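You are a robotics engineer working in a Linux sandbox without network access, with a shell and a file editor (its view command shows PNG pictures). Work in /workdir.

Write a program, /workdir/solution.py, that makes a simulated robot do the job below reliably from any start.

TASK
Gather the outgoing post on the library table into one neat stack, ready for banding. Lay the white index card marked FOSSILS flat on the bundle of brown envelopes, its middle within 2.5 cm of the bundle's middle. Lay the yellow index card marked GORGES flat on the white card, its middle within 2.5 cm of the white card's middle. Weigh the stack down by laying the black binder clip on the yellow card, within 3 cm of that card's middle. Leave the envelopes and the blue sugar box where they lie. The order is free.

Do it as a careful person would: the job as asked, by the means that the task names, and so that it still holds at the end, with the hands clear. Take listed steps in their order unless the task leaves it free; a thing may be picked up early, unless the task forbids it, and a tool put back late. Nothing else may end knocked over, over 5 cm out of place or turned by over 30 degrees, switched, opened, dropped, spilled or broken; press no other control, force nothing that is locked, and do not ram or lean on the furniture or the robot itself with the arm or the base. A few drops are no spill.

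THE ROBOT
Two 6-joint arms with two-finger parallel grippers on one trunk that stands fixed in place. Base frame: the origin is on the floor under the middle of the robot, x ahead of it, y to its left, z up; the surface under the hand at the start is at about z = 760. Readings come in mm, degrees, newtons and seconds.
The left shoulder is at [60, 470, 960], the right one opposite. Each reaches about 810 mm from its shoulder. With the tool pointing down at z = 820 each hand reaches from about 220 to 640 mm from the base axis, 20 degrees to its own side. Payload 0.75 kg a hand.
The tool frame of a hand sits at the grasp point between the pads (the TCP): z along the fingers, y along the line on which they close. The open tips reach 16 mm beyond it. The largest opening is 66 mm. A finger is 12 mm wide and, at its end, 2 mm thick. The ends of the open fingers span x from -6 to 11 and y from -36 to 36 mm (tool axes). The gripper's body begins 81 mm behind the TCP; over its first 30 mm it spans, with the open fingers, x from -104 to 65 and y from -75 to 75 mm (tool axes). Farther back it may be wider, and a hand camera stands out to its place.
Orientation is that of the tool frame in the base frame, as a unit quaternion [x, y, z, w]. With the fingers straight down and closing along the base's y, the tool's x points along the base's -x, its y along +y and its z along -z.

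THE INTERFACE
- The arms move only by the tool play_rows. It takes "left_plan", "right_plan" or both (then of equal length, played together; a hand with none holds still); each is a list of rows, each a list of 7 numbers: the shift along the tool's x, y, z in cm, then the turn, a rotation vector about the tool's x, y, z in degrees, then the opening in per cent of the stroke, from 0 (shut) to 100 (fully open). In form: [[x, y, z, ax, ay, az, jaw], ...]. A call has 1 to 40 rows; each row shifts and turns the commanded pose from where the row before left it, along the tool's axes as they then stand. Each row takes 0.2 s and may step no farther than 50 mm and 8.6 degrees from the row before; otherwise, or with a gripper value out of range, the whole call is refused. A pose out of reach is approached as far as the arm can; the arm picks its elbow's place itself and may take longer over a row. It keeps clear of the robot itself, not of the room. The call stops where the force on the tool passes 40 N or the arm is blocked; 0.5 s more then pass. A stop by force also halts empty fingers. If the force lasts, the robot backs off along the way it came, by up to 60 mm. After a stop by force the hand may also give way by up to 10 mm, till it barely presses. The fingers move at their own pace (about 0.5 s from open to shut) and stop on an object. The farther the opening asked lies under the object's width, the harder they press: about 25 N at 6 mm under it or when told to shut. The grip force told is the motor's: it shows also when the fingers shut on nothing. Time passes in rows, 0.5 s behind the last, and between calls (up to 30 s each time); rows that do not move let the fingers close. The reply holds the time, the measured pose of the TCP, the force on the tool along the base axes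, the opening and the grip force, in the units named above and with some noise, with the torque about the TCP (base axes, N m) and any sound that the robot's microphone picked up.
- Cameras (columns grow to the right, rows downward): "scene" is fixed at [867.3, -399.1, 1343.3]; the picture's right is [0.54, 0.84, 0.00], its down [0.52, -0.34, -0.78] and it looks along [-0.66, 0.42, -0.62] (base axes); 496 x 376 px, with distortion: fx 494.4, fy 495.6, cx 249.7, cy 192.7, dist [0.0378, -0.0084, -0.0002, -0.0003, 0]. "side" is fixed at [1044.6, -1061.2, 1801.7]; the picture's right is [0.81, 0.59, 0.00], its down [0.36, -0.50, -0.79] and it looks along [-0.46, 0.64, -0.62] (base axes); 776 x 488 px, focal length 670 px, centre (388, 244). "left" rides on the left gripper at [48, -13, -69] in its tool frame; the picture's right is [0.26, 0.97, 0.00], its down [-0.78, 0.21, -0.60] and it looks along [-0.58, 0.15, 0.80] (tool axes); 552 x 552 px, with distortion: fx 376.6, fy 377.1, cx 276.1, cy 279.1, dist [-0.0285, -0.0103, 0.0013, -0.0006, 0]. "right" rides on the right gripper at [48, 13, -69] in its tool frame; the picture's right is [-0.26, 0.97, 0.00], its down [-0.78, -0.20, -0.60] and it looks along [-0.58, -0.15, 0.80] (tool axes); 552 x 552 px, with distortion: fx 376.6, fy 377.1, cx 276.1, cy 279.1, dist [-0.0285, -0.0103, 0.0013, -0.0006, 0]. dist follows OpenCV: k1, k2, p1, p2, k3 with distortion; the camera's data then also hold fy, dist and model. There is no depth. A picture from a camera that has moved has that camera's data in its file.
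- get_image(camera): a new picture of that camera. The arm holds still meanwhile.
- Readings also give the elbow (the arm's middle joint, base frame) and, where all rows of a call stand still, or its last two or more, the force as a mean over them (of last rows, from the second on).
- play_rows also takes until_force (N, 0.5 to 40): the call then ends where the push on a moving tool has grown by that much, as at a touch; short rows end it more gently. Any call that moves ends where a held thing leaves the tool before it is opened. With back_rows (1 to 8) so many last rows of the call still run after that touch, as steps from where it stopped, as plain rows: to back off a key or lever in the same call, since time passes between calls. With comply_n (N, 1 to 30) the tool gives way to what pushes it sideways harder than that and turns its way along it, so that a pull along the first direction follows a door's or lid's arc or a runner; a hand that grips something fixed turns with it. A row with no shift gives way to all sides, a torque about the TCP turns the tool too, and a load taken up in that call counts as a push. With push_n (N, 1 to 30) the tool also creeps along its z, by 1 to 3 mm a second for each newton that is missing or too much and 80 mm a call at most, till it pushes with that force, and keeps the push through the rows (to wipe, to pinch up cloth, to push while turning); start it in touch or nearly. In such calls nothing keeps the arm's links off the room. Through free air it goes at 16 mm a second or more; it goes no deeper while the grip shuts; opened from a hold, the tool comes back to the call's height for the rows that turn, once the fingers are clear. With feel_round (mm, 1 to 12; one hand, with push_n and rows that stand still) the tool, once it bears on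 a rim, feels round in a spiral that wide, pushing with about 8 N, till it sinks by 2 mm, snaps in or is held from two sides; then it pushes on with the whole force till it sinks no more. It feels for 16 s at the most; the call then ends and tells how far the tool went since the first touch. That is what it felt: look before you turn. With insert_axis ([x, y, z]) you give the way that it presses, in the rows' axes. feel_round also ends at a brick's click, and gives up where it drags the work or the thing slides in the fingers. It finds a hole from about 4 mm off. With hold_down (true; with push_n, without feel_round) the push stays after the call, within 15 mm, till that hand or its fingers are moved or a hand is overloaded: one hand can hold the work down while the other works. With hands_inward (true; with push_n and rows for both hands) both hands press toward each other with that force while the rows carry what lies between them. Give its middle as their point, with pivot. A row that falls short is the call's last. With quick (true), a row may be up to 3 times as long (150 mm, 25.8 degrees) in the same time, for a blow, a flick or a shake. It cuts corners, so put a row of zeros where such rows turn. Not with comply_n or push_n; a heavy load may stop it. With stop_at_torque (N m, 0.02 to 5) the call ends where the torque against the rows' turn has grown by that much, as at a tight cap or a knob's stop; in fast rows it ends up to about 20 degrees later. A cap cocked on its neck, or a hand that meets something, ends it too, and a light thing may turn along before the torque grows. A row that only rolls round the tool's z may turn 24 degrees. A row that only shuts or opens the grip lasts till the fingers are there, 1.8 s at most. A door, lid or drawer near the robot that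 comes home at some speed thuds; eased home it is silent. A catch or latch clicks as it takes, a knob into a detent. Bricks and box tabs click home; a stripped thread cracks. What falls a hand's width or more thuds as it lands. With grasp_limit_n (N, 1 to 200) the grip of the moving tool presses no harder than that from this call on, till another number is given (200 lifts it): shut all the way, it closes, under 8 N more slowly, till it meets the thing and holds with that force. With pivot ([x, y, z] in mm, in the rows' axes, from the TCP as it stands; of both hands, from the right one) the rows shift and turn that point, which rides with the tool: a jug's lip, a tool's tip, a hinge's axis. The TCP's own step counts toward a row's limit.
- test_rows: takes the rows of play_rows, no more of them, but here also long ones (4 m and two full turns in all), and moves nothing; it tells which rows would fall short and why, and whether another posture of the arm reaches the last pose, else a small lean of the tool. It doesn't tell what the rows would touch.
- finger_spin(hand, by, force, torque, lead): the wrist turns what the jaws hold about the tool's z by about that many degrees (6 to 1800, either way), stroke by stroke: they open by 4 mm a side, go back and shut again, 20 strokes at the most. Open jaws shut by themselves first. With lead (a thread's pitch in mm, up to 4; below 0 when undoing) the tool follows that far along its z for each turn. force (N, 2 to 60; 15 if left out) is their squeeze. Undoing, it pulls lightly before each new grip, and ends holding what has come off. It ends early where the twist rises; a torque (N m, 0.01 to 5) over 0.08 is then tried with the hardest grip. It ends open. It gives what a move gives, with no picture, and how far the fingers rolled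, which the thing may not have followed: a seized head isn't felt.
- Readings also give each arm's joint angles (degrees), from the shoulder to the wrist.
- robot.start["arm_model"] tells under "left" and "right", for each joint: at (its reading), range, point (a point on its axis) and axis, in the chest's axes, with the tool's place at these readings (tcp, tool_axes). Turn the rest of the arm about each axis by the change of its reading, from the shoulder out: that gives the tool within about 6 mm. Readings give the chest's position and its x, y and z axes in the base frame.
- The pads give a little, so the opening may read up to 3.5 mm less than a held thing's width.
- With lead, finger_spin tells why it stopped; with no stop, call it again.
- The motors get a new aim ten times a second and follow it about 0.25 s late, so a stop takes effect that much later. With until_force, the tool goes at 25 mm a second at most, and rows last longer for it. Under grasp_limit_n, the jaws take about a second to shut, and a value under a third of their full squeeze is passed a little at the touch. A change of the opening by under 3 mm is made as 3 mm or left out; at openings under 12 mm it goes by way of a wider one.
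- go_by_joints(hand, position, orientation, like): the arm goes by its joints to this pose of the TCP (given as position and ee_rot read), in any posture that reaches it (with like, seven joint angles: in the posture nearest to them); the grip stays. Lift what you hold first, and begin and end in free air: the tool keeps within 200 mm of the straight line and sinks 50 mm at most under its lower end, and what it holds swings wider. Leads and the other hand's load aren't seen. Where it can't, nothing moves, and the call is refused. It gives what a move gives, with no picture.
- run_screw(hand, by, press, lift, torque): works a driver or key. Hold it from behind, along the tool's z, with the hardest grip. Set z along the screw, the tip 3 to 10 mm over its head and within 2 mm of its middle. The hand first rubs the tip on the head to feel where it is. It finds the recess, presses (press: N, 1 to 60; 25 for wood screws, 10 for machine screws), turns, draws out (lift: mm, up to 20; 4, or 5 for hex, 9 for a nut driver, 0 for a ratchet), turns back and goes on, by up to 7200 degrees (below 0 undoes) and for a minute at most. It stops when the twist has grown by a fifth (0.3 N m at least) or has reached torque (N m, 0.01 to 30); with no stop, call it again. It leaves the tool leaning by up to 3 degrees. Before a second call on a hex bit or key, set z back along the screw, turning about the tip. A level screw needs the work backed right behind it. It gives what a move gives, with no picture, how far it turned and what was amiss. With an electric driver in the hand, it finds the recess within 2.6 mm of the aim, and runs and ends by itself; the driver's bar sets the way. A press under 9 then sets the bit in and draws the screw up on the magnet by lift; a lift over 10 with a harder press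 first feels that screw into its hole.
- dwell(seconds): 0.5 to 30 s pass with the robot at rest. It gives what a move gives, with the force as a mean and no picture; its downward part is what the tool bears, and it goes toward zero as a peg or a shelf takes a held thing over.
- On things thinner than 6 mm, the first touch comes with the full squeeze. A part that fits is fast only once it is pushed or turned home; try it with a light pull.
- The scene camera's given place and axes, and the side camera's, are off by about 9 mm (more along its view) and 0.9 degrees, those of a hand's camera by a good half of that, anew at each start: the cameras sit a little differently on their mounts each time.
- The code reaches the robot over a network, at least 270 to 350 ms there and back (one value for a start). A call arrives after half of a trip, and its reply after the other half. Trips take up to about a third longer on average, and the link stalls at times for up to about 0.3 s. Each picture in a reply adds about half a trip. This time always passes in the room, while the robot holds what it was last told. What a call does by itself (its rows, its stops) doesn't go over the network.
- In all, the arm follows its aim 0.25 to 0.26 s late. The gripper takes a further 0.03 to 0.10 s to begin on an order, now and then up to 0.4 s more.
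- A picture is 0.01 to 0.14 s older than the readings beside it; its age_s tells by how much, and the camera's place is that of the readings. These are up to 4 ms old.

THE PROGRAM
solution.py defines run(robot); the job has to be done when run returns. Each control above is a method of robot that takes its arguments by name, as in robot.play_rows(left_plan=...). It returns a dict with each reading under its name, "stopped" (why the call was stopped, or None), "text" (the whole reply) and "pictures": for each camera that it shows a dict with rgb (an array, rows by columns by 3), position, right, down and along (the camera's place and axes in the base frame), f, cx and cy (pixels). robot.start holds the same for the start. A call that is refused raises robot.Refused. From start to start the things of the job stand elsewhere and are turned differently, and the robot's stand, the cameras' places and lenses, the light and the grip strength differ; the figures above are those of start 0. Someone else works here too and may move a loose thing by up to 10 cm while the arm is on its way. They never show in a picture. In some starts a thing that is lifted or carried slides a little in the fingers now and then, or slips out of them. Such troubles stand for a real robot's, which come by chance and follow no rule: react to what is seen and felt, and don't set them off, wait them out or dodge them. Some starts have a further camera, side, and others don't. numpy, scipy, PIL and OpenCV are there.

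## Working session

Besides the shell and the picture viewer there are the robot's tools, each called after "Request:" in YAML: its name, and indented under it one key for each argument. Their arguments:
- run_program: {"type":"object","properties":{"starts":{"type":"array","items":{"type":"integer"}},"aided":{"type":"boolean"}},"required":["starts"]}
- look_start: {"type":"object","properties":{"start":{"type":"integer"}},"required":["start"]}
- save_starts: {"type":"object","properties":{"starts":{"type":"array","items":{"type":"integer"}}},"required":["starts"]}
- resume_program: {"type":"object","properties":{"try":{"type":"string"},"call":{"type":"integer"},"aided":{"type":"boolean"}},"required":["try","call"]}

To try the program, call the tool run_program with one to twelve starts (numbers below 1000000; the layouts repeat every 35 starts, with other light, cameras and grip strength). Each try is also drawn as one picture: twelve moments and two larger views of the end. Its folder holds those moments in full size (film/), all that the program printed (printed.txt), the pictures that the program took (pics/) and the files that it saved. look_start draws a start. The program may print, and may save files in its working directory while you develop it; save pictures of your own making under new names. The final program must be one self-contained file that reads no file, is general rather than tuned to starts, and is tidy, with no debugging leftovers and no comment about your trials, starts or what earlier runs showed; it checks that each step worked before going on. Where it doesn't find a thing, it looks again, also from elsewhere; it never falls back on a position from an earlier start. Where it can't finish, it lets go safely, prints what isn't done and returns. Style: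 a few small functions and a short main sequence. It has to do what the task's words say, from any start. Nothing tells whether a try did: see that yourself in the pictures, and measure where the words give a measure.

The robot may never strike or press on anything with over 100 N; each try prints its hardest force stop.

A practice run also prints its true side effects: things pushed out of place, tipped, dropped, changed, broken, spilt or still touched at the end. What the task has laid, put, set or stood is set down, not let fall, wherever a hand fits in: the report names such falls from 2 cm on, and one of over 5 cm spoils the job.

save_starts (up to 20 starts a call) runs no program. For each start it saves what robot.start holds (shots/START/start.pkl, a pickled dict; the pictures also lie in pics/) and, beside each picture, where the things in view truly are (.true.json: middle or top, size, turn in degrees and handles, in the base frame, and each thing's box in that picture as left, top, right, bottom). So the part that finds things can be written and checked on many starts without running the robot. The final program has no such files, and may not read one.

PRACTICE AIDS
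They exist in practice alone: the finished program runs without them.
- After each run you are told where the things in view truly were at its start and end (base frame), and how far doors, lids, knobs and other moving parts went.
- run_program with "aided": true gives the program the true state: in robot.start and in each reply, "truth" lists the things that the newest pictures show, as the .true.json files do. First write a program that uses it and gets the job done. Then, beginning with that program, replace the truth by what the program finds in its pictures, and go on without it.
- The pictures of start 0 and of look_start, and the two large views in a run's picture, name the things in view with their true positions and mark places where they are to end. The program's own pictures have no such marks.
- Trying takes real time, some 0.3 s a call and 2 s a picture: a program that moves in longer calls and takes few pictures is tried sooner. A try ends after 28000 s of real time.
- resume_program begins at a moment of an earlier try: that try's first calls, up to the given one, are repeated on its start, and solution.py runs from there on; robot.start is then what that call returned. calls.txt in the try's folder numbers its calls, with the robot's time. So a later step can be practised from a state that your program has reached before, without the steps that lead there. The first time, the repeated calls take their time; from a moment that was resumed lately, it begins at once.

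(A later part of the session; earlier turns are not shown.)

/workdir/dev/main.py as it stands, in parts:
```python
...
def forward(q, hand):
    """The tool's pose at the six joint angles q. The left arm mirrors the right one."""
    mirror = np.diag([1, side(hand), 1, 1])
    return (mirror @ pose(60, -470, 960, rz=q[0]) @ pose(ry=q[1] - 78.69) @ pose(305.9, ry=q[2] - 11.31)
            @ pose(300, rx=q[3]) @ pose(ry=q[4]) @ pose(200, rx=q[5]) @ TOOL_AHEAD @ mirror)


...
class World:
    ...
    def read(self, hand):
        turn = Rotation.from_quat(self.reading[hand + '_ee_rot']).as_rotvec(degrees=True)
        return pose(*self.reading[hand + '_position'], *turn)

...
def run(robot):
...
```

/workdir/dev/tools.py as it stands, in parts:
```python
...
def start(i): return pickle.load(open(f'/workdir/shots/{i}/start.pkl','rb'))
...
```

Request:
run_program:
  starts: [0,2,3,4,7,9,13,25]
  aided: true

```text
start 0: the program crashed; ended at 21 s after 11 calls; force stops 0; side effects: card is still touched; card doesn't lie flat; picture: runs/010_start0/film.png
truly, at the start (base frame, mm): index card middle [470.0, 71.0, 815.0], turned 0.0 degrees; bundle of envelopes middle [390.0, -209.0, 767.0], turned 92.0 degrees; index card middle [470.0, -19.0, 815.0], turned 0.0 degrees; binder clip middle [294.0, 8.0, 768.0], turned 76.0 degrees; sugar box middle [483.0, 36.0, 787.0], turned -90.0 degrees; eraser middle [580.0, 256.0, 766.0], turned -90.0 degrees; mug middle [640.0, -360.0, 807.0], turned -70.0 degrees; teaspoon middle [540.0, -470.0, 767.0], turned -85.0 degrees; kitchen scale tare button middle [744.0, -65.0, 779.0], slid to -0.0 (shut 0.0, open 2.0)
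truly, at the end (base frame, mm): index card middle [477.0, 70.0, 955.0], turned 1.0 degrees; bundle of envelopes middle [390.0, -209.0, 767.0], turned 92.0 degrees; index card middle [470.0, -19.0, 815.0], turned 0.0 degrees; binder clip middle [294.0, 8.0, 768.0], turned 76.0 degrees; sugar box middle [483.0, 36.0, 787.0], turned -90.0 degrees; eraser middle [580.0, 256.0, 766.0], turned -90.0 degrees; kitchen scale tare button middle [744.0, -65.0, 779.0], slid to -0.0 (shut 0.0, open 2.0); ink pad middle [800.0, 180.0, 768.0], turned -90.0 degrees
truly, parts that move: kitchen scale tare button slides from 0 (shut) to 2 (open) mm: -0 at the start, -0 to -0 on the way, -0 at the end
Traceback (most recent call last):
  File "solution.py", line 752, in run
    try: _run(Spy(robot))
         ~~~~^^^^^^^^^^^^
  File "solution.py", line 694, in run
    lay_card(world, arms, arm, name, base)
    ~~~~~~~~^^^^^^^^^^^^^^^^^^^^^^^^^^^^^^
  File "solution.py", line 598, in lay_card
    arm.travel(up(50, steps()[0][0]), bend, apply(inv(arm.now()) @ world.where(name), corners(name)))
    ~~~~~~~~~~^^^^^^^^^^^^^^^^^^^^^^^^^^^^^^^^^^^^^^^^^^^^^^^^^^^^^^^^^^^^^^^^^^^^^^^^^^^^^^^^^^^^^^^
  File "solution.py", line 746, in f
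    r=g(s,*a,**k); dprint(f'  {name}#{len(LOG)-1}',s.hand,fmt(s,*a)); return r
  File "solution.py", line 480, in travel
    self.world.update(self.world.robot.go_by_joints(
                      ~~~~~~~~~~~~~~~~~~~~~~~~~~~~~^
  File "solution.py", line 725, in f
    r=getattr(s.r,n)(**kw); LOG.append((n,kw,r)); s.note(r)
Refused: it found no way there; nothing moved

start 2: the program crashed; ended at 53 s after 38 calls; force stops 0; side effects: card is still touched; card doesn't lie flat; picture: runs/010_start2/film.png
truly, at the start (base frame, mm): index card middle [420.0, 172.0, 815.0], turned 0.0 degrees; bundle of envelopes middle [369.0, -114.0, 767.0], turned -8.0 degrees; index card middle [420.0, 82.0, 815.0], turned 0.0 degrees; binder clip middle [318.0, 9.0, 768.0], turned -168.0 degrees; eraser middle [530.0, 357.0, 766.0], turned -90.0 degrees; sugar box middle [433.0, 137.0, 787.0], turned -90.0 degrees; mug middle [590.0, -260.0, 807.0], turned -70.0 degrees; ink pad middle [750.0, 280.0, 768.0], turned -90.0 degrees; teaspoon middle [490.0, -370.0, 767.0], turned -85.0 degrees; book middle [570.0, 660.0, 775.0], turned 38.0 degrees; kitchen scale tare button middle [694.0, 35.0, 779.0], slid to -0.0 (shut 0.0, open 2.0)
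truly, at the end (base frame, mm): index card middle [372.0, -117.0, 775.0], turned -5.0 degrees; bundle of envelopes middle [369.0, -114.0, 767.0], turned -8.0 degrees; index card middle [430.0, 81.0, 884.0], turned 0.0 degrees; binder clip middle [318.0, 9.0, 768.0], turned -168.0 degrees; sugar box middle [433.0, 137.0, 787.0], turned -90.0 degrees; kitchen scale tare button middle [694.0, 35.0, 779.0], slid to -0.0 (shut 0.0, open 2.0); eraser middle [530.0, 357.0, 766.0], turned -90.0 degrees; mug middle [590.0, -260.0, 807.0], turned -70.0 degrees; kitchen scale middle [780.0, 90.0, 769.0], turned -90.0 degrees; milk jug middle [750.0, -110.0, 810.0], turned 90.0 degrees; ink pad middle [750.0, 280.0, 768.0], turned -90.0 degrees
truly, parts that move: kitchen scale tare button slides from 0 (shut) to 2 (open) mm: -0 at the start, -0 to -0 on the way, -0 at the end; kettle switch turns from 0 (shut) to 14 (open) degrees: 0 at the start, 0 to 0 on the way, 0 at the end
Traceback (most recent call last):
  File "solution.py", line 752, in run
    try: _run(Spy(robot))
         ~~~~^^^^^^^^^^^^
  File "solution.py", line 694, in run
    lay_card(world, arms, arm, name, base)
    ~~~~~~~~^^^^^^^^^^^^^^^^^^^^^^^^^^^^^^
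  File "solution.py", line 598, in lay_card
    arm.travel(up(50, steps()[0][0]), bend, apply(inv(arm.now()) @ world.where(name), corners(name)))
    ~~~~~~~~~~^^^^^^^^^^^^^^^^^^^^^^^^^^^^^^^^^^^^^^^^^^^^^^^^^^^^^^^^^^^^^^^^^^^^^^^^^^^^^^^^^^^^^^^
  File "solution.py", line 746, in f
    r=g(s,*a,**k); dprint(f'  {name}#{len(LOG)-1}',s.hand,fmt(s,*a)); return r
  File "solution.py", line 480, in travel
    self.world.update(self.world.robot.go_by_joints(
                      ~~~~~~~~~~~~~~~~~~~~~~~~~~~~~^
  File "solution.py", line 725, in f
    r=getattr(s.r,n)(**kw); LOG.append((n,kw,r)); s.note(r)
Refused: it found no way there; nothing moved

start 3: the program crashed; ended at 23 s after 12 calls; force stops 0; side effects: card is still touched; card doesn't lie flat; picture: runs/010_start3/film.png
truly, at the start (base frame, mm): index card middle [420.0, 186.0, 815.0], turned 0.0 degrees; bundle of envelopes middle [452.0, -146.0, 767.0], turned 77.0 degrees; index card middle [420.0, 96.0, 815.0], turned 0.0 degrees; binder clip middle [388.0, 30.0, 768.0], turned -80.0 degrees; eraser middle [530.0, 371.0, 766.0], turned -90.0 degrees; sugar box middle [433.0, 151.0, 787.0], turned -90.0 degrees; book middle [570.0, 560.0, 775.0], turned 38.0 degrees; ink pad middle [750.0, 180.0, 768.0], turned -90.0 degrees; mug middle [590.0, -360.0, 807.0], turned -70.0 degrees; kitchen scale tare button middle [694.0, -65.0, 779.0], slid to -0.0 (shut 0.0, open 2.0); wax tin middle [510.0, 720.0, 770.0], turned -90.0 degrees
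truly, at the end (base frame, mm): index card middle [427.0, 185.0, 1115.0], turned 0.0 degrees; bundle of envelopes middle [452.0, -146.0, 767.0], turned 77.0 degrees; index card middle [420.0, 96.0, 815.0], turned 0.0 degrees; binder clip middle [388.0, 30.0, 768.0], turned -80.0 degrees; sugar box middle [433.0, 151.0, 787.0], turned -90.0 degrees; eraser middle [530.0, 371.0, 766.0], turned -90.0 degrees; book middle [570.0, 560.0, 775.0], turned 38.0 degrees
truly, parts that move: kitchen scale tare button slides from 0 (shut) to 2 (open) mm: -0 at the start, -0 to -0 on the way, -0 at the end
Traceback (most recent call last):
  File "solution.py", line 752, in run
    try: _run(Spy(robot))
         ~~~~^^^^^^^^^^^^
  File "solution.py", line 694, in run
    lay_card(world, arms, arm, name, base)
    ~~~~~~~~^^^^^^^^^^^^^^^^^^^^^^^^^^^^^^
  File "solution.py", line 598, in lay_card
    arm.travel(up(50, steps()[0][0]), bend, apply(inv(arm.now()) @ world.where(name), corners(name)))
    ~~~~~~~~~~^^^^^^^^^^^^^^^^^^^^^^^^^^^^^^^^^^^^^^^^^^^^^^^^^^^^^^^^^^^^^^^^^^^^^^^^^^^^^^^^^^^^^^^
  File "solution.py", line 746, in f
    r=g(s,*a,**k); dprint(f'  {name}#{len(LOG)-1}',s.hand,fmt(s,*a)); return r
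  File "solution.py", line 480, in travel
    self.world.update(self.world.robot.go_by_joints(
                      ~~~~~~~~~~~~~~~~~~~~~~~~~~~~~^
  File "solution.py", line 725, in f
    r=getattr(s.r,n)(**kw); LOG.append((n,kw,r)); s.note(r)
Refused: it found no way there; nothing moved

start 4: the program crashed; ended at 22 s after 12 calls; force stops 0; side effects: card is still touched; card doesn't lie flat; picture: runs/010_start4/film.png
truly, at the start (base frame, mm): index card middle [470.0, 119.0, 815.0], turned 0.0 degrees; bundle of envelopes middle [349.0, -183.0, 767.0], turned 135.0 degrees; index card middle [470.0, 29.0, 815.0], turned 0.0 degrees; binder clip middle [369.0, 40.0, 768.0], turned 59.0 degrees; sugar box middle [483.0, 84.0, 787.0], turned -90.0 degrees; eraser middle [580.0, 304.0, 766.0], turned -90.0 degrees; mug middle [640.0, -210.0, 807.0], turned -70.0 degrees; teaspoon middle [540.0, -320.0, 767.0], turned -85.0 degrees; kitchen scale tare button middle [744.0, 85.0, 779.0], slid to -0.0 (shut 0.0, open 2.0)
truly, at the end (base frame, mm): index card middle [481.0, 121.0, 916.0], turned 1.0 degrees; bundle of envelopes middle [349.0, -183.0, 767.0], turned 135.0 degrees; index card middle [470.0, 29.0, 815.0], turned 0.0 degrees; binder clip middle [369.0, 40.0, 768.0], turned 59.0 degrees; sugar box middle [483.0, 84.0, 787.0], turned -90.0 degrees; eraser middle [580.0, 304.0, 766.0], turned -90.0 degrees; kitchen scale tare button middle [744.0, 85.0, 779.0], slid to -0.0 (shut 0.0, open 2.0); mug middle [640.0, -210.0, 807.0], turned -70.0 degrees; milk jug middle [800.0, -60.0, 810.0], turned 90.0 degrees
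truly, parts that move: kitchen scale tare button slides from 0 (shut) to 2 (open) mm: -0 at the start, -0 to -0 on the way, -0 at the end
Traceback (most recent call last):
  File "solution.py", line 752, in run
    try: _run(Spy(robot))
         ~~~~^^^^^^^^^^^^
  File "solution.py", line 694, in run
    lay_card(world, arms, arm, name, base)
    ~~~~~~~~^^^^^^^^^^^^^^^^^^^^^^^^^^^^^^
  File "solution.py", line 598, in lay_card
    arm.travel(up(50, steps()[0][0]), bend, apply(inv(arm.now()) @ world.where(name), corners(name)))
    ~~~~~~~~~~^^^^^^^^^^^^^^^^^^^^^^^^^^^^^^^^^^^^^^^^^^^^^^^^^^^^^^^^^^^^^^^^^^^^^^^^^^^^^^^^^^^^^^^
  File "solution.py", line 746, in f
    r=g(s,*a,**k); dprint(f'  {name}#{len(LOG)-1}',s.hand,fmt(s,*a)); return r
  File "solution.py", line 480, in travel
    self.world.update(self.world.robot.go_by_joints(
                      ~~~~~~~~~~~~~~~~~~~~~~~~~~~~~^
  File "solution.py", line 725, in f
    r=getattr(s.r,n)(**kw); LOG.append((n,kw,r)); s.note(r)
Refused: it found no way there; nothing moved

start 7: the program crashed; ended at 25 s after 14 calls; force stops 0; side effects: card is still touched; card doesn't lie flat; picture: runs/010_start7/film.png
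truly, at the start (base frame, mm): index card middle [420.0, 207.0, 815.0], turned 0.0 degrees; bundle of envelopes middle [345.0, -145.0, 767.0], turned -65.0 degrees; index card middle [420.0, 117.0, 815.0], turned 0.0 degrees; binder clip middle [253.0, 84.0, 768.0], turned 14.0 degrees; eraser middle [530.0, 392.0, 766.0], turned -90.0 degrees; sugar box middle [433.0, 172.0, 787.0], turned -90.0 degrees; mug middle [590.0, -260.0, 807.0], turned -70.0 degrees; ink pad middle [750.0, 280.0, 768.0], turned -90.0 degrees; kitchen scale tare button middle [694.0, 35.0, 779.0], slid to -0.0 (shut 0.0, open 2.0); book middle [570.0, 660.0, 775.0], turned 38.0 degrees; teaspoon middle [490.0, -370.0, 767.0], turned -85.0 degrees; milk jug middle [750.0, -110.0, 810.0], turned 90.0 degrees
truly, at the end (base frame, mm): index card middle [428.0, 205.0, 1052.0], turned -1.0 degrees; bundle of envelopes middle [345.0, -145.0, 767.0], turned -65.0 degrees; index card middle [420.0, 117.0, 815.0], turned 0.0 degrees; binder clip middle [253.0, 84.0, 768.0], turned 14.0 degrees; sugar box middle [433.0, 172.0, 787.0], turned -90.0 degrees; teaspoon middle [490.0, -370.0, 767.0], turned -85.0 degrees; eraser middle [530.0, 392.0, 766.0], turned -90.0 degrees; mug middle [590.0, -260.0, 807.0], turned -70.0 degrees; book middle [560.0, -580.0, 775.0], turned -179.0 degrees; mug middle [640.0, -400.0, 807.0], turned -120.0 degrees
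truly, parts that move: kitchen scale tare button slides from 0 (shut) to 2 (open) mm: -0 at the start, -0 to -0 on the way, -0 at the end
Traceback (most recent call last):
  File "solution.py", line 752, in run
    try: _run(Spy(robot))
         ~~~~^^^^^^^^^^^^
  File "solution.py", line 694, in run
    lay_card(world, arms, arm, name, base)
    ~~~~~~~~^^^^^^^^^^^^^^^^^^^^^^^^^^^^^^
  File "solution.py", line 598, in lay_card
    arm.travel(up(50, steps()[0][0]), bend, apply(inv(arm.now()) @ world.where(name), corners(name)))
    ~~~~~~~~~~^^^^^^^^^^^^^^^^^^^^^^^^^^^^^^^^^^^^^^^^^^^^^^^^^^^^^^^^^^^^^^^^^^^^^^^^^^^^^^^^^^^^^^^
  File "solution.py", line 746, in f
    r=g(s,*a,**k); dprint(f'  {name}#{len(LOG)-1}',s.hand,fmt(s,*a)); return r
  File "solution.py", line 480, in travel
    self.world.update(self.world.robot.go_by_joints(
                      ~~~~~~~~~~~~~~~~~~~~~~~~~~~~~^
  File "solution.py", line 725, in f
    r=getattr(s.r,n)(**kw); LOG.append((n,kw,r)); s.note(r)
Refused: it found no way there; nothing moved

start 9: the program crashed; ended at 68 s after 41 calls; force stops 0; side effects: card is still touched; card was dropped, not set down; card doesn't lie flat; index card was let fall 8 cm into its place; picture: runs/010_start9/film.png
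truly, at the start (base frame, mm): index card middle [655.0, -662.0, 815.0], turned -45.0 degrees; bundle of envelopes middle [425.0, -811.0, 767.0], turned -15.0 degrees; index card middle [591.0, -726.0, 815.0], turned -45.0 degrees; binder clip middle [460.0, -513.0, 768.0], turned 159.0 degrees; teaspoon middle [226.0, -1103.0, 767.0], turned -130.0 degrees; mug middle [375.0, -1096.0, 807.0], turned -115.0 degrees; middle table drawer middle [397.0, -751.0, 653.0], slid to 0.0 (shut 0.0, open 281.0)
truly, at the end (base frame, mm): index card middle [446.0, -817.0, 775.0], turned -10.0 degrees; bundle of envelopes middle [425.0, -811.0, 767.0], turned -15.0 degrees; index card middle [596.0, -732.0, 1047.0], turned -45.0 degrees; binder clip middle [460.0, -513.0, 768.0], turned 159.0 degrees; sugar box middle [639.0, -696.0, 787.0], turned -135.0 degrees; kitchen scale tare button middle [657.0, -961.0, 779.0], slid to -0.0 (shut 0.0, open 2.0); middle table drawer middle [397.0, -751.0, 653.0], slid to 0.0 (shut 0.0, open 281.0)
truly, parts that move: middle table drawer slides from 0 (shut) to 281 (open) mm: 0 at the start, 0 to 0 on the way, 0 at the end; kitchen scale tare button slides from 0 (shut) to 2 (open) mm: -0 at the start, -0 to -0 on the way, -0 at the end; left table drawer slides from 0 (shut) to 281 (open) mm: 0 at the start, 0 to 0 on the way, 0 at the end; kettle switch turns from 0 (shut) to 14 (open) degrees: 0 at the start, 0 to 0 on the way, 0 at the end
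Traceback (most recent call last):
  File "solution.py", line 752, in run
    try: _run(Spy(robot))
         ~~~~^^^^^^^^^^^^
  File "solution.py", line 694, in run
    lay_card(world, arms, arm, name, base)
    ~~~~~~~~^^^^^^^^^^^^^^^^^^^^^^^^^^^^^^
  File "solution.py", line 598, in lay_card
    arm.travel(up(50, steps()[0][0]), bend, apply(inv(arm.now()) @ world.where(name), corners(name)))
    ~~~~~~~~~~^^^^^^^^^^^^^^^^^^^^^^^^^^^^^^^^^^^^^^^^^^^^^^^^^^^^^^^^^^^^^^^^^^^^^^^^^^^^^^^^^^^^^^^
  File "solution.py", line 746, in f
    r=g(s,*a,**k); dprint(f'  {name}#{len(LOG)-1}',s.hand,fmt(s,*a)); return r
  File "solution.py", line 480, in travel
    self.world.update(self.world.robot.go_by_joints(
                      ~~~~~~~~~~~~~~~~~~~~~~~~~~~~~^
  File "solution.py", line 725, in f
    r=getattr(s.r,n)(**kw); LOG.append((n,kw,r)); s.note(r)
Refused: it found no way there; nothing moved

start 13: the program crashed; ended at 24 s after 14 calls; force stops 0; side effects: card is still touched; card doesn't lie flat; picture: runs/010_start13/film.png
truly, at the start (base frame, mm): index card middle [420.0, 124.0, 815.0], turned 0.0 degrees; bundle of envelopes middle [344.0, -182.0, 767.0], turned -172.0 degrees; index card middle [420.0, 34.0, 815.0], turned 0.0 degrees; binder clip middle [346.0, 71.0, 768.0], turned 1.0 degrees; sugar box middle [433.0, 89.0, 787.0], turned -90.0 degrees; eraser middle [530.0, 309.0, 766.0], turned -90.0 degrees; mug middle [590.0, -260.0, 807.0], turned -70.0 degrees; ink pad middle [750.0, 280.0, 768.0], turned -90.0 degrees; kitchen scale tare button middle [694.0, 35.0, 779.0], slid to -0.0 (shut 0.0, open 2.0)
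truly, at the end (base frame, mm): index card middle [426.0, 122.0, 921.0], turned 0.0 degrees; bundle of envelopes middle [344.0, -182.0, 767.0], turned -172.0 degrees; index card middle [420.0, 34.0, 815.0], turned 0.0 degrees; binder clip middle [346.0, 71.0, 768.0], turned 1.0 degrees; sugar box middle [433.0, 89.0, 787.0], turned -90.0 degrees; eraser middle [530.0, 309.0, 766.0], turned -90.0 degrees; kitchen scale tare button middle [694.0, 35.0, 779.0], slid to -0.0 (shut 0.0, open 2.0); ink pad middle [750.0, 280.0, 768.0], turned -90.0 degrees; mug middle [590.0, -260.0, 807.0], turned -70.0 degrees
truly, parts that move: kitchen scale tare button slides from 0 (shut) to 2 (open) mm: -0 at the start, -0 to -0 on the way, -0 at the end
Traceback (most recent call last):
  File "solution.py", line 752, in run
    try: _run(Spy(robot))
         ~~~~^^^^^^^^^^^^
  File "solution.py", line 694, in run
    lay_card(world, arms, arm, name, base)
    ~~~~~~~~^^^^^^^^^^^^^^^^^^^^^^^^^^^^^^
  File "solution.py", line 598, in lay_card
    arm.travel(up(50, steps()[0][0]), bend, apply(inv(arm.now()) @ world.where(name), corners(name)))
    ~~~~~~~~~~^^^^^^^^^^^^^^^^^^^^^^^^^^^^^^^^^^^^^^^^^^^^^^^^^^^^^^^^^^^^^^^^^^^^^^^^^^^^^^^^^^^^^^^
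  File "solution.py", line 746, in f
    r=g(s,*a,**k); dprint(f'  {name}#{len(LOG)-1}',s.hand,fmt(s,*a)); return r
  File "solution.py", line 480, in travel
    self.world.update(self.world.robot.go_by_joints(
                      ~~~~~~~~~~~~~~~~~~~~~~~~~~~~~^
  File "solution.py", line 725, in f
    r=getattr(s.r,n)(**kw); LOG.append((n,kw,r)); s.note(r)
Refused: it found no way there; nothing moved

start 25: the program crashed; ended at 25 s after 13 calls; force stops 0; side effects: index card was let fall 5 cm into its place; picture: runs/010_start25/film.png
truly, at the start (base frame, mm): index card middle [364.0, 95.0, 815.0], turned 0.0 degrees; bundle of envelopes middle [341.0, -177.0, 767.0], turned -121.0 degrees; index card middle [364.0, 5.0, 815.0], turned 0.0 degrees; binder clip middle [253.0, 42.0, 768.0], turned 36.0 degrees; sugar box middle [377.0, 60.0, 787.0], turned -90.0 degrees; mug middle [590.0, -410.0, 807.0], turned -70.0 degrees; eraser middle [474.0, 280.0, 766.0], turned -90.0 degrees; kitchen scale tare button middle [694.0, -115.0, 779.0], slid to -0.0 (shut 0.0, open 2.0); milk jug middle [750.0, -260.0, 810.0], turned 90.0 degrees; teaspoon middle [490.0, -520.0, 767.0], turned -85.0 degrees
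truly, at the end (base frame, mm): index card middle [390.0, 96.0, 815.0], turned -1.0 degrees; bundle of envelopes middle [341.0, -177.0, 767.0], turned -121.0 degrees; index card middle [364.0, 5.0, 815.0], turned 0.0 degrees; binder clip middle [253.0, 42.0, 768.0], turned 36.0 degrees; sugar box middle [377.0, 60.0, 787.0], turned -90.0 degrees; eraser middle [474.0, 280.0, 766.0], turned -90.0 degrees; book middle [570.0, 510.0, 775.0], turned 38.0 degrees; ink pad middle [750.0, 130.0, 768.0], turned -90.0 degrees
truly, parts that move: kitchen scale tare button slides from 0 (shut) to 2 (open) mm: -0 at the start, -0 to -0 on the way, -0 at the end
Traceback (most recent call last):
  File "solution.py", line 752, in run
    try: _run(Spy(robot))
         ~~~~^^^^^^^^^^^^
  File "solution.py", line 692, in run
    arm = take_card(world, arms, name, base)
  File "solution.py", line 565, in take_card
    arm, grip, tilt, bend = plan_card(arms, name, base)
                            ~~~~~~~~~^^^^^^^^^^^^^^^^^^
  File "solution.py", line 560, in plan_card
    raise Stuck(f'no arm can take the {name} card and lay it')
<run_path>.Stuck: no arm can take the white card and lay it
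```

```bash
cd /workdir/dev
for s in 9 25; do echo == $s; tail -n +10 ../runs/010_start$s/dbg.txt | cut -c1-170 | head -40; done; grep -h "grip#.* 0 gap" ../runs/010_*/dbg.txt | awk '{print $5}' | xargs
```

```text
== 9
      TRUE sugar box [ 639 -696  787] -135 tilt 0
  travel#2 right [ 570.3 -627.6  898.6] err[ 0.2 -1.1 -2.6 -0.1  0.4  0. ] q[-22  22 119 -30 -32 118]
  look#3 ri.ye8 ri.wh5 ri.bo0 ri.bu0 | ye(587,-727,816;-45) wh(651,-664,816;-45) bo(629,-702,814;-48) bu(421,-813,774;-15) | dTCP r[ -5.2 -13.2  -4. ]
  reach#4 right [ 589.6 -626.8  841.4] err[ 0.1  1.  -0.5  0.2  0.4  0.1] q[-20  33 114 -24 -38 114]
  look#5 ri.ye6 ri.wh6 ri.bo0 ri.bu0 | ye(587,-728,816;-45) wh(650,-664,816;-45) bo(628,-702,814;-48) bu(421,-814,774;-15) | dTCP
  reach#8 right [ 610.7 -637.5  831.5] err[-0.1  0.1 -0.5 -0.1  0.   0.1] q[-20  37 109 -26 -36 115]
      TRUE index card [ 661 -667  840] -45 tilt 24
      TRUE index card [ 664 -670  848] -45 tilt 20
  grip#10 right 0 gap 1.0 at [ 605.5 -636.7  869.6]
      TRUE index card [ 663 -669  885] -45 tilt 21
      TRUE index card [ 436 -816  952] -16 tilt 28
      TRUE index card [ 446 -817  775] -10 tilt 0
   STOPPED 13 stopped in row 4 (right hand): the held thing left the tool; the commanded pose is now the measured one
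   TEXT 13 stopped in row 4 (right hand): the held thing left the tool; the commanded pose is now the measured one
  travel#13 right [ 363.4 -811.9  888.1] err[-2.8  0.2 -0.3 -0.2 -0.   0. ] q[ -70   33   98 -114  -78  157]
  look#16 sc.bu7 sc.wh0 si.bu9 si.wh5 le.bu0 le.wh0 | bu(420,-812,774;-15) wh(461,-814,834;-12) | dTCP r[ 2.9  0.7 -1.1]
  reach#19 right [ 327.2 -803.6  875.6] err[-1.3  0.5 -0.2  0.1  0.1  0.1] q[ -75   31  106 -115  -77  151]
  look#22 sc.bu7 sc.wh5! si.bu9 si.wh7! le.bu0 le.wh0 | bu(420,-813,774;-15) wh(462,-819,798;-14) | dTCP
  reach#25 right [ 290.  -796.2  890. ] err[-0.4 -0.6 -0.3 -0.1 -0.2 -0.1] q[ -79   26  110 -120  -78  151]
  grip#26 right 15 gap 9.9 at [ 289.9 -795.9  889.1]
  look#31 ri.bu8 ri.wh9 sc.bu7 sc.wh9 | bu(421,-813,773;-15) wh(442,-818,776;-10) | dTCP r[-1.3 -0.9  1.3]
  travel#32 right [ 503.1 -688.8  898.9] err[ 0.1 -0.8 -2.7  0.2  0.4 -0.1] q[-35  19 126 -49 -40 128]
  look#33 ri.ye7 ri.wh4 ri.bo0 ri.bu0 | ye(587,-727,816;-45) wh(442,-818,776;-10) bo(629,-701,814;-48) bu(421,-813,773;-15) | dTCP
  reach#34 right [ 525.6 -690.   840.7] err[-0.3  0.7 -1.5 -0.1  0.3  0.1] q[-33  31 121 -41 -44 119]
  look#35 ri.ye8 ri.wh0 ri.bo0 ri.bu0 | ye(587,-726,816;-45) wh(441,-817,776;-10) bo(628,-701,814;-48) bu(420,-812,773;-15) | dTCP
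  reach#36 right [ 546.  -699.7  831.1] err[-1.2  0.2 -1.1 -0.1  0.1  0. ] q[-33  35 115 -41 -43 121]
      TRUE index card [ 598 -731  838] -45 tilt 23
      TRUE index card [ 600 -733  845] -45 tilt 21
  grip#38 right 0 gap 1.0 at [ 542.5 -697.8  868. ]
      TRUE index card [ 598 -734  883] -45 tilt 21
      TRUE index card [ 596 -732 1047] -45 tilt 20
   TEXT 40 right hand out of reach, approached as far as the arm can: row 6 (row 6: joint 6 at its end (1 is at the shoulder); short by 8.0 mm and 0.0 degrees)
cpu 6
== 25
  travel#1 left [ 301.4  401.2 1077.2] err[ 1.4  1.2 -2.8  0.3  0.5 -0. ] q[ -15  -21  118   42   93 -105]
  travel#2 right [296.   82.4 899.7] err[ 1.  -0.6 -4.  -0.3  0.3 -0.1] q[ 75  31  91 108 -27  22]
  look#3 ri.ye9 ri.wh7 ri.bo0 ri.bu0 | ye(359,4,816;-0) wh(360,94,815;-1) bo(371,55,814;-3) bu(334,-178,774;59) | dTCP r[ 6.4  0.5 -5. ] l[ 0.2 -3.7  1.1]
  reach#5 right [301.6  92.  838.1] err[-1.5  1.2 -0.4  0.2 -0.2  0.4] q[ 75  39  91  88 -25  42]
  look#6 ri.ye5 ri.wh3 ri.bo0 ri.bu0 | ye(359,4,816;-0) wh(360,94,815;-1) bo(371,55,814;-3) bu(334,-178,774;59) | dTCP
  reach#7 right [324.9  99.  827.9] err[-0.1 -0.  -0.6 -0.1  0.3 -0.1] q[ 73  42  86  91 -24  38]
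      TRUE index card [378  96 836] -1 tilt 22
      TRUE index card [381  96 842] -1 tilt 21
  grip#9 right 0 gap 0.4 at [308.8  94.6 867.6]
      TRUE index card [390  96 815] -1 tilt 0
   STOPPED 10 stopped in row 4 (right hand): the held thing left the tool; the commanded pose is now the measured one
   TEXT 10 stopped in row 4 (right hand): the held thing left the tool; the commanded pose is now the measured one
  grip#11 right 100 gap 65.9 at [305.8  95.1 906.7]
  look#13 sc.bu8 sc.bo0 sc.wh6! sc.ye9 si.bu9 si.bo0 si.wh8 si.ye9 | bu(333,-178,774;59) bo(371,55,814;-3) wh(385,94,815;-2) ye(359,4,816;-0) | dTCP
cpu 10
1.2 1.6 1.7 1.3 0.4 1.5 0.8 0.8 1.0 1.0
```

```bash
cd /workdir/dev; python3 - <<'E'
import pickle,numpy as np
np.set_printoptions(suppress=True,linewidth=200,precision=0)
for s in (2,9):
    L=pickle.load(open(f'../runs/010_start{s}/log.pkl','rb'))
    for i,(n,kw,r) in enumerate(L):
        if n=='go_by_joints': print(s,i,kw['hand'],np.array(L[i-1][2].get(kw['hand']+'_joint angles',[0])),'->',np.array(kw['like']),np.array(r[kw['hand']+'_joint angles']),np.array(kw['position']),round(r['time_s']-L[i-1][2]['time_s'],1))
L=pickle.load(open(f'../runs/010_start9/log.pkl','rb'))
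print([x for x in L if x[0]=='go_by_joints'][-1][2]['text'][:1500])
E
```

```text
2 1 left [21.  7.  0. 92. -0. 82. 21.] -> [ -15.  -24.    0.  120.   41.   91. -100.] [-15. -24.   0. 119.  41.  91. -99.] [ 297.  399. 1083.] 5.0
2 2 right [52. 19.  0. 78.  0. 84. 52.] -> [ 74.  44.   0.  78.  86. -33.  35.] [ 74.  44.   0.  78.  85. -33.  35.] [339. 130. 895.] 3.3
2 11 right [ 72.  51.   0.  66.  83. -31.  37.] -> [ 59.   6.   0. 132.  62. -19.  76.] [ 59.   6.   0. 132.  61. -19.  76.] [ 339. -122.  922.] 2.3Traceback (most recent call last):
  File "<stdin>", line 6, in <module>
KeyError: 'time_s'
```

```bash
cd /workdir/dev; cat > replay.py <<'E'
import sys,pickle,glob,os
def load(run,s):
    return pickle.load(open(glob.glob(f'/workdir/runs/{int(run):03d}_start{s}')[0]+'/log.pkl','rb'))
class End(Exception): pass
class Replay:
    Refused=End
    def __init__(s,L): s.L=L; s.i=0; s.start=L[0][2]
    def __getattr__(s,n):
        def f(**kw):
            s.i+=1
            if s.i>=len(s.L) or s.L[s.i][0]!=n: raise End(n,kw)
            return s.L[s.i][2]
        return f
E
cat > t17.py <<'E'
from replay import *
exec(open('main.py').read())
np.set_printoptions(suppress=True,linewidth=200,precision=0)
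for s in (0,2,3,4,7,9,13):
    L=load(10,s); r=Replay(L)
    try: run(r)
    except End as e:
        kw=e.args[1]; h=kw['hand']; a=np.delete([x for x in L if x[0]!='get_image'][-1][2][h+'_joint angles'],2); b=np.delete(kw['like'],2)
        P=np.array([forward(q,h)[:3,3] for q in np.linspace(a,b,15)])
        print(s,h,a,b,'dip',round(min(P[0,2],P[-1,2])-P[:,2].min()),'dev',round(norm(P-np.linspace(P[0],P[-1],15),axis=1).max()),P[0],P[-1])
E
export OMP_NUM_THREADS=1 OPENBLAS_NUM_THREADS=1; python3 t17.py
```

```text
0 right [ 64.  28.  92.  70. -28.  43.] [ 14.  26.  81.  46. 103.  -6.] dip 28 dev 89 [416.  49. 982.] [ 404. -240.  997.]
2 right [ 68.  37.  95.  60. -34.  63.] [  56.   -1.  130. -102.   16. -126.] dip 0 dev 80 [375.  65. 899.] [ 353. -135.  959.]
3 right [ 72.  50.  22. 136. -49. -31.] [  58.   56.   29.  -53.  116. -138.] dip 49 dev 240 [ 375.  175. 1142.] [ 450. -120.  993.]
4 right [ 69.  43.  72.  85. -35.  27.] [ 29.  43.  60.  28. 119. -23.] dip 38 dev 136 [404. 117. 945.] [ 379. -200.  945.]
7 left [ 42. -24. 139.  27.  -9.  82.] [51. 44. 79. 86. 48. -2.] dip 0 dev 32 [ 360.  214. 1073.] [329. -96. 890.]
9 right [-34.   4. 111. -83. -26. 176.] [-68.  26.  85.  62.  87.  -3.] dip 78 dev 184 [ 542. -684. 1068.] [ 388. -814. 1003.]
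13 right [ 70.  37.  83.  79. -32.  41.] [ 35.  -7. 147. -51. -21. 158.] dip 0 dev 87 [375. 102. 941.] [ 328. -211.  917.]
```

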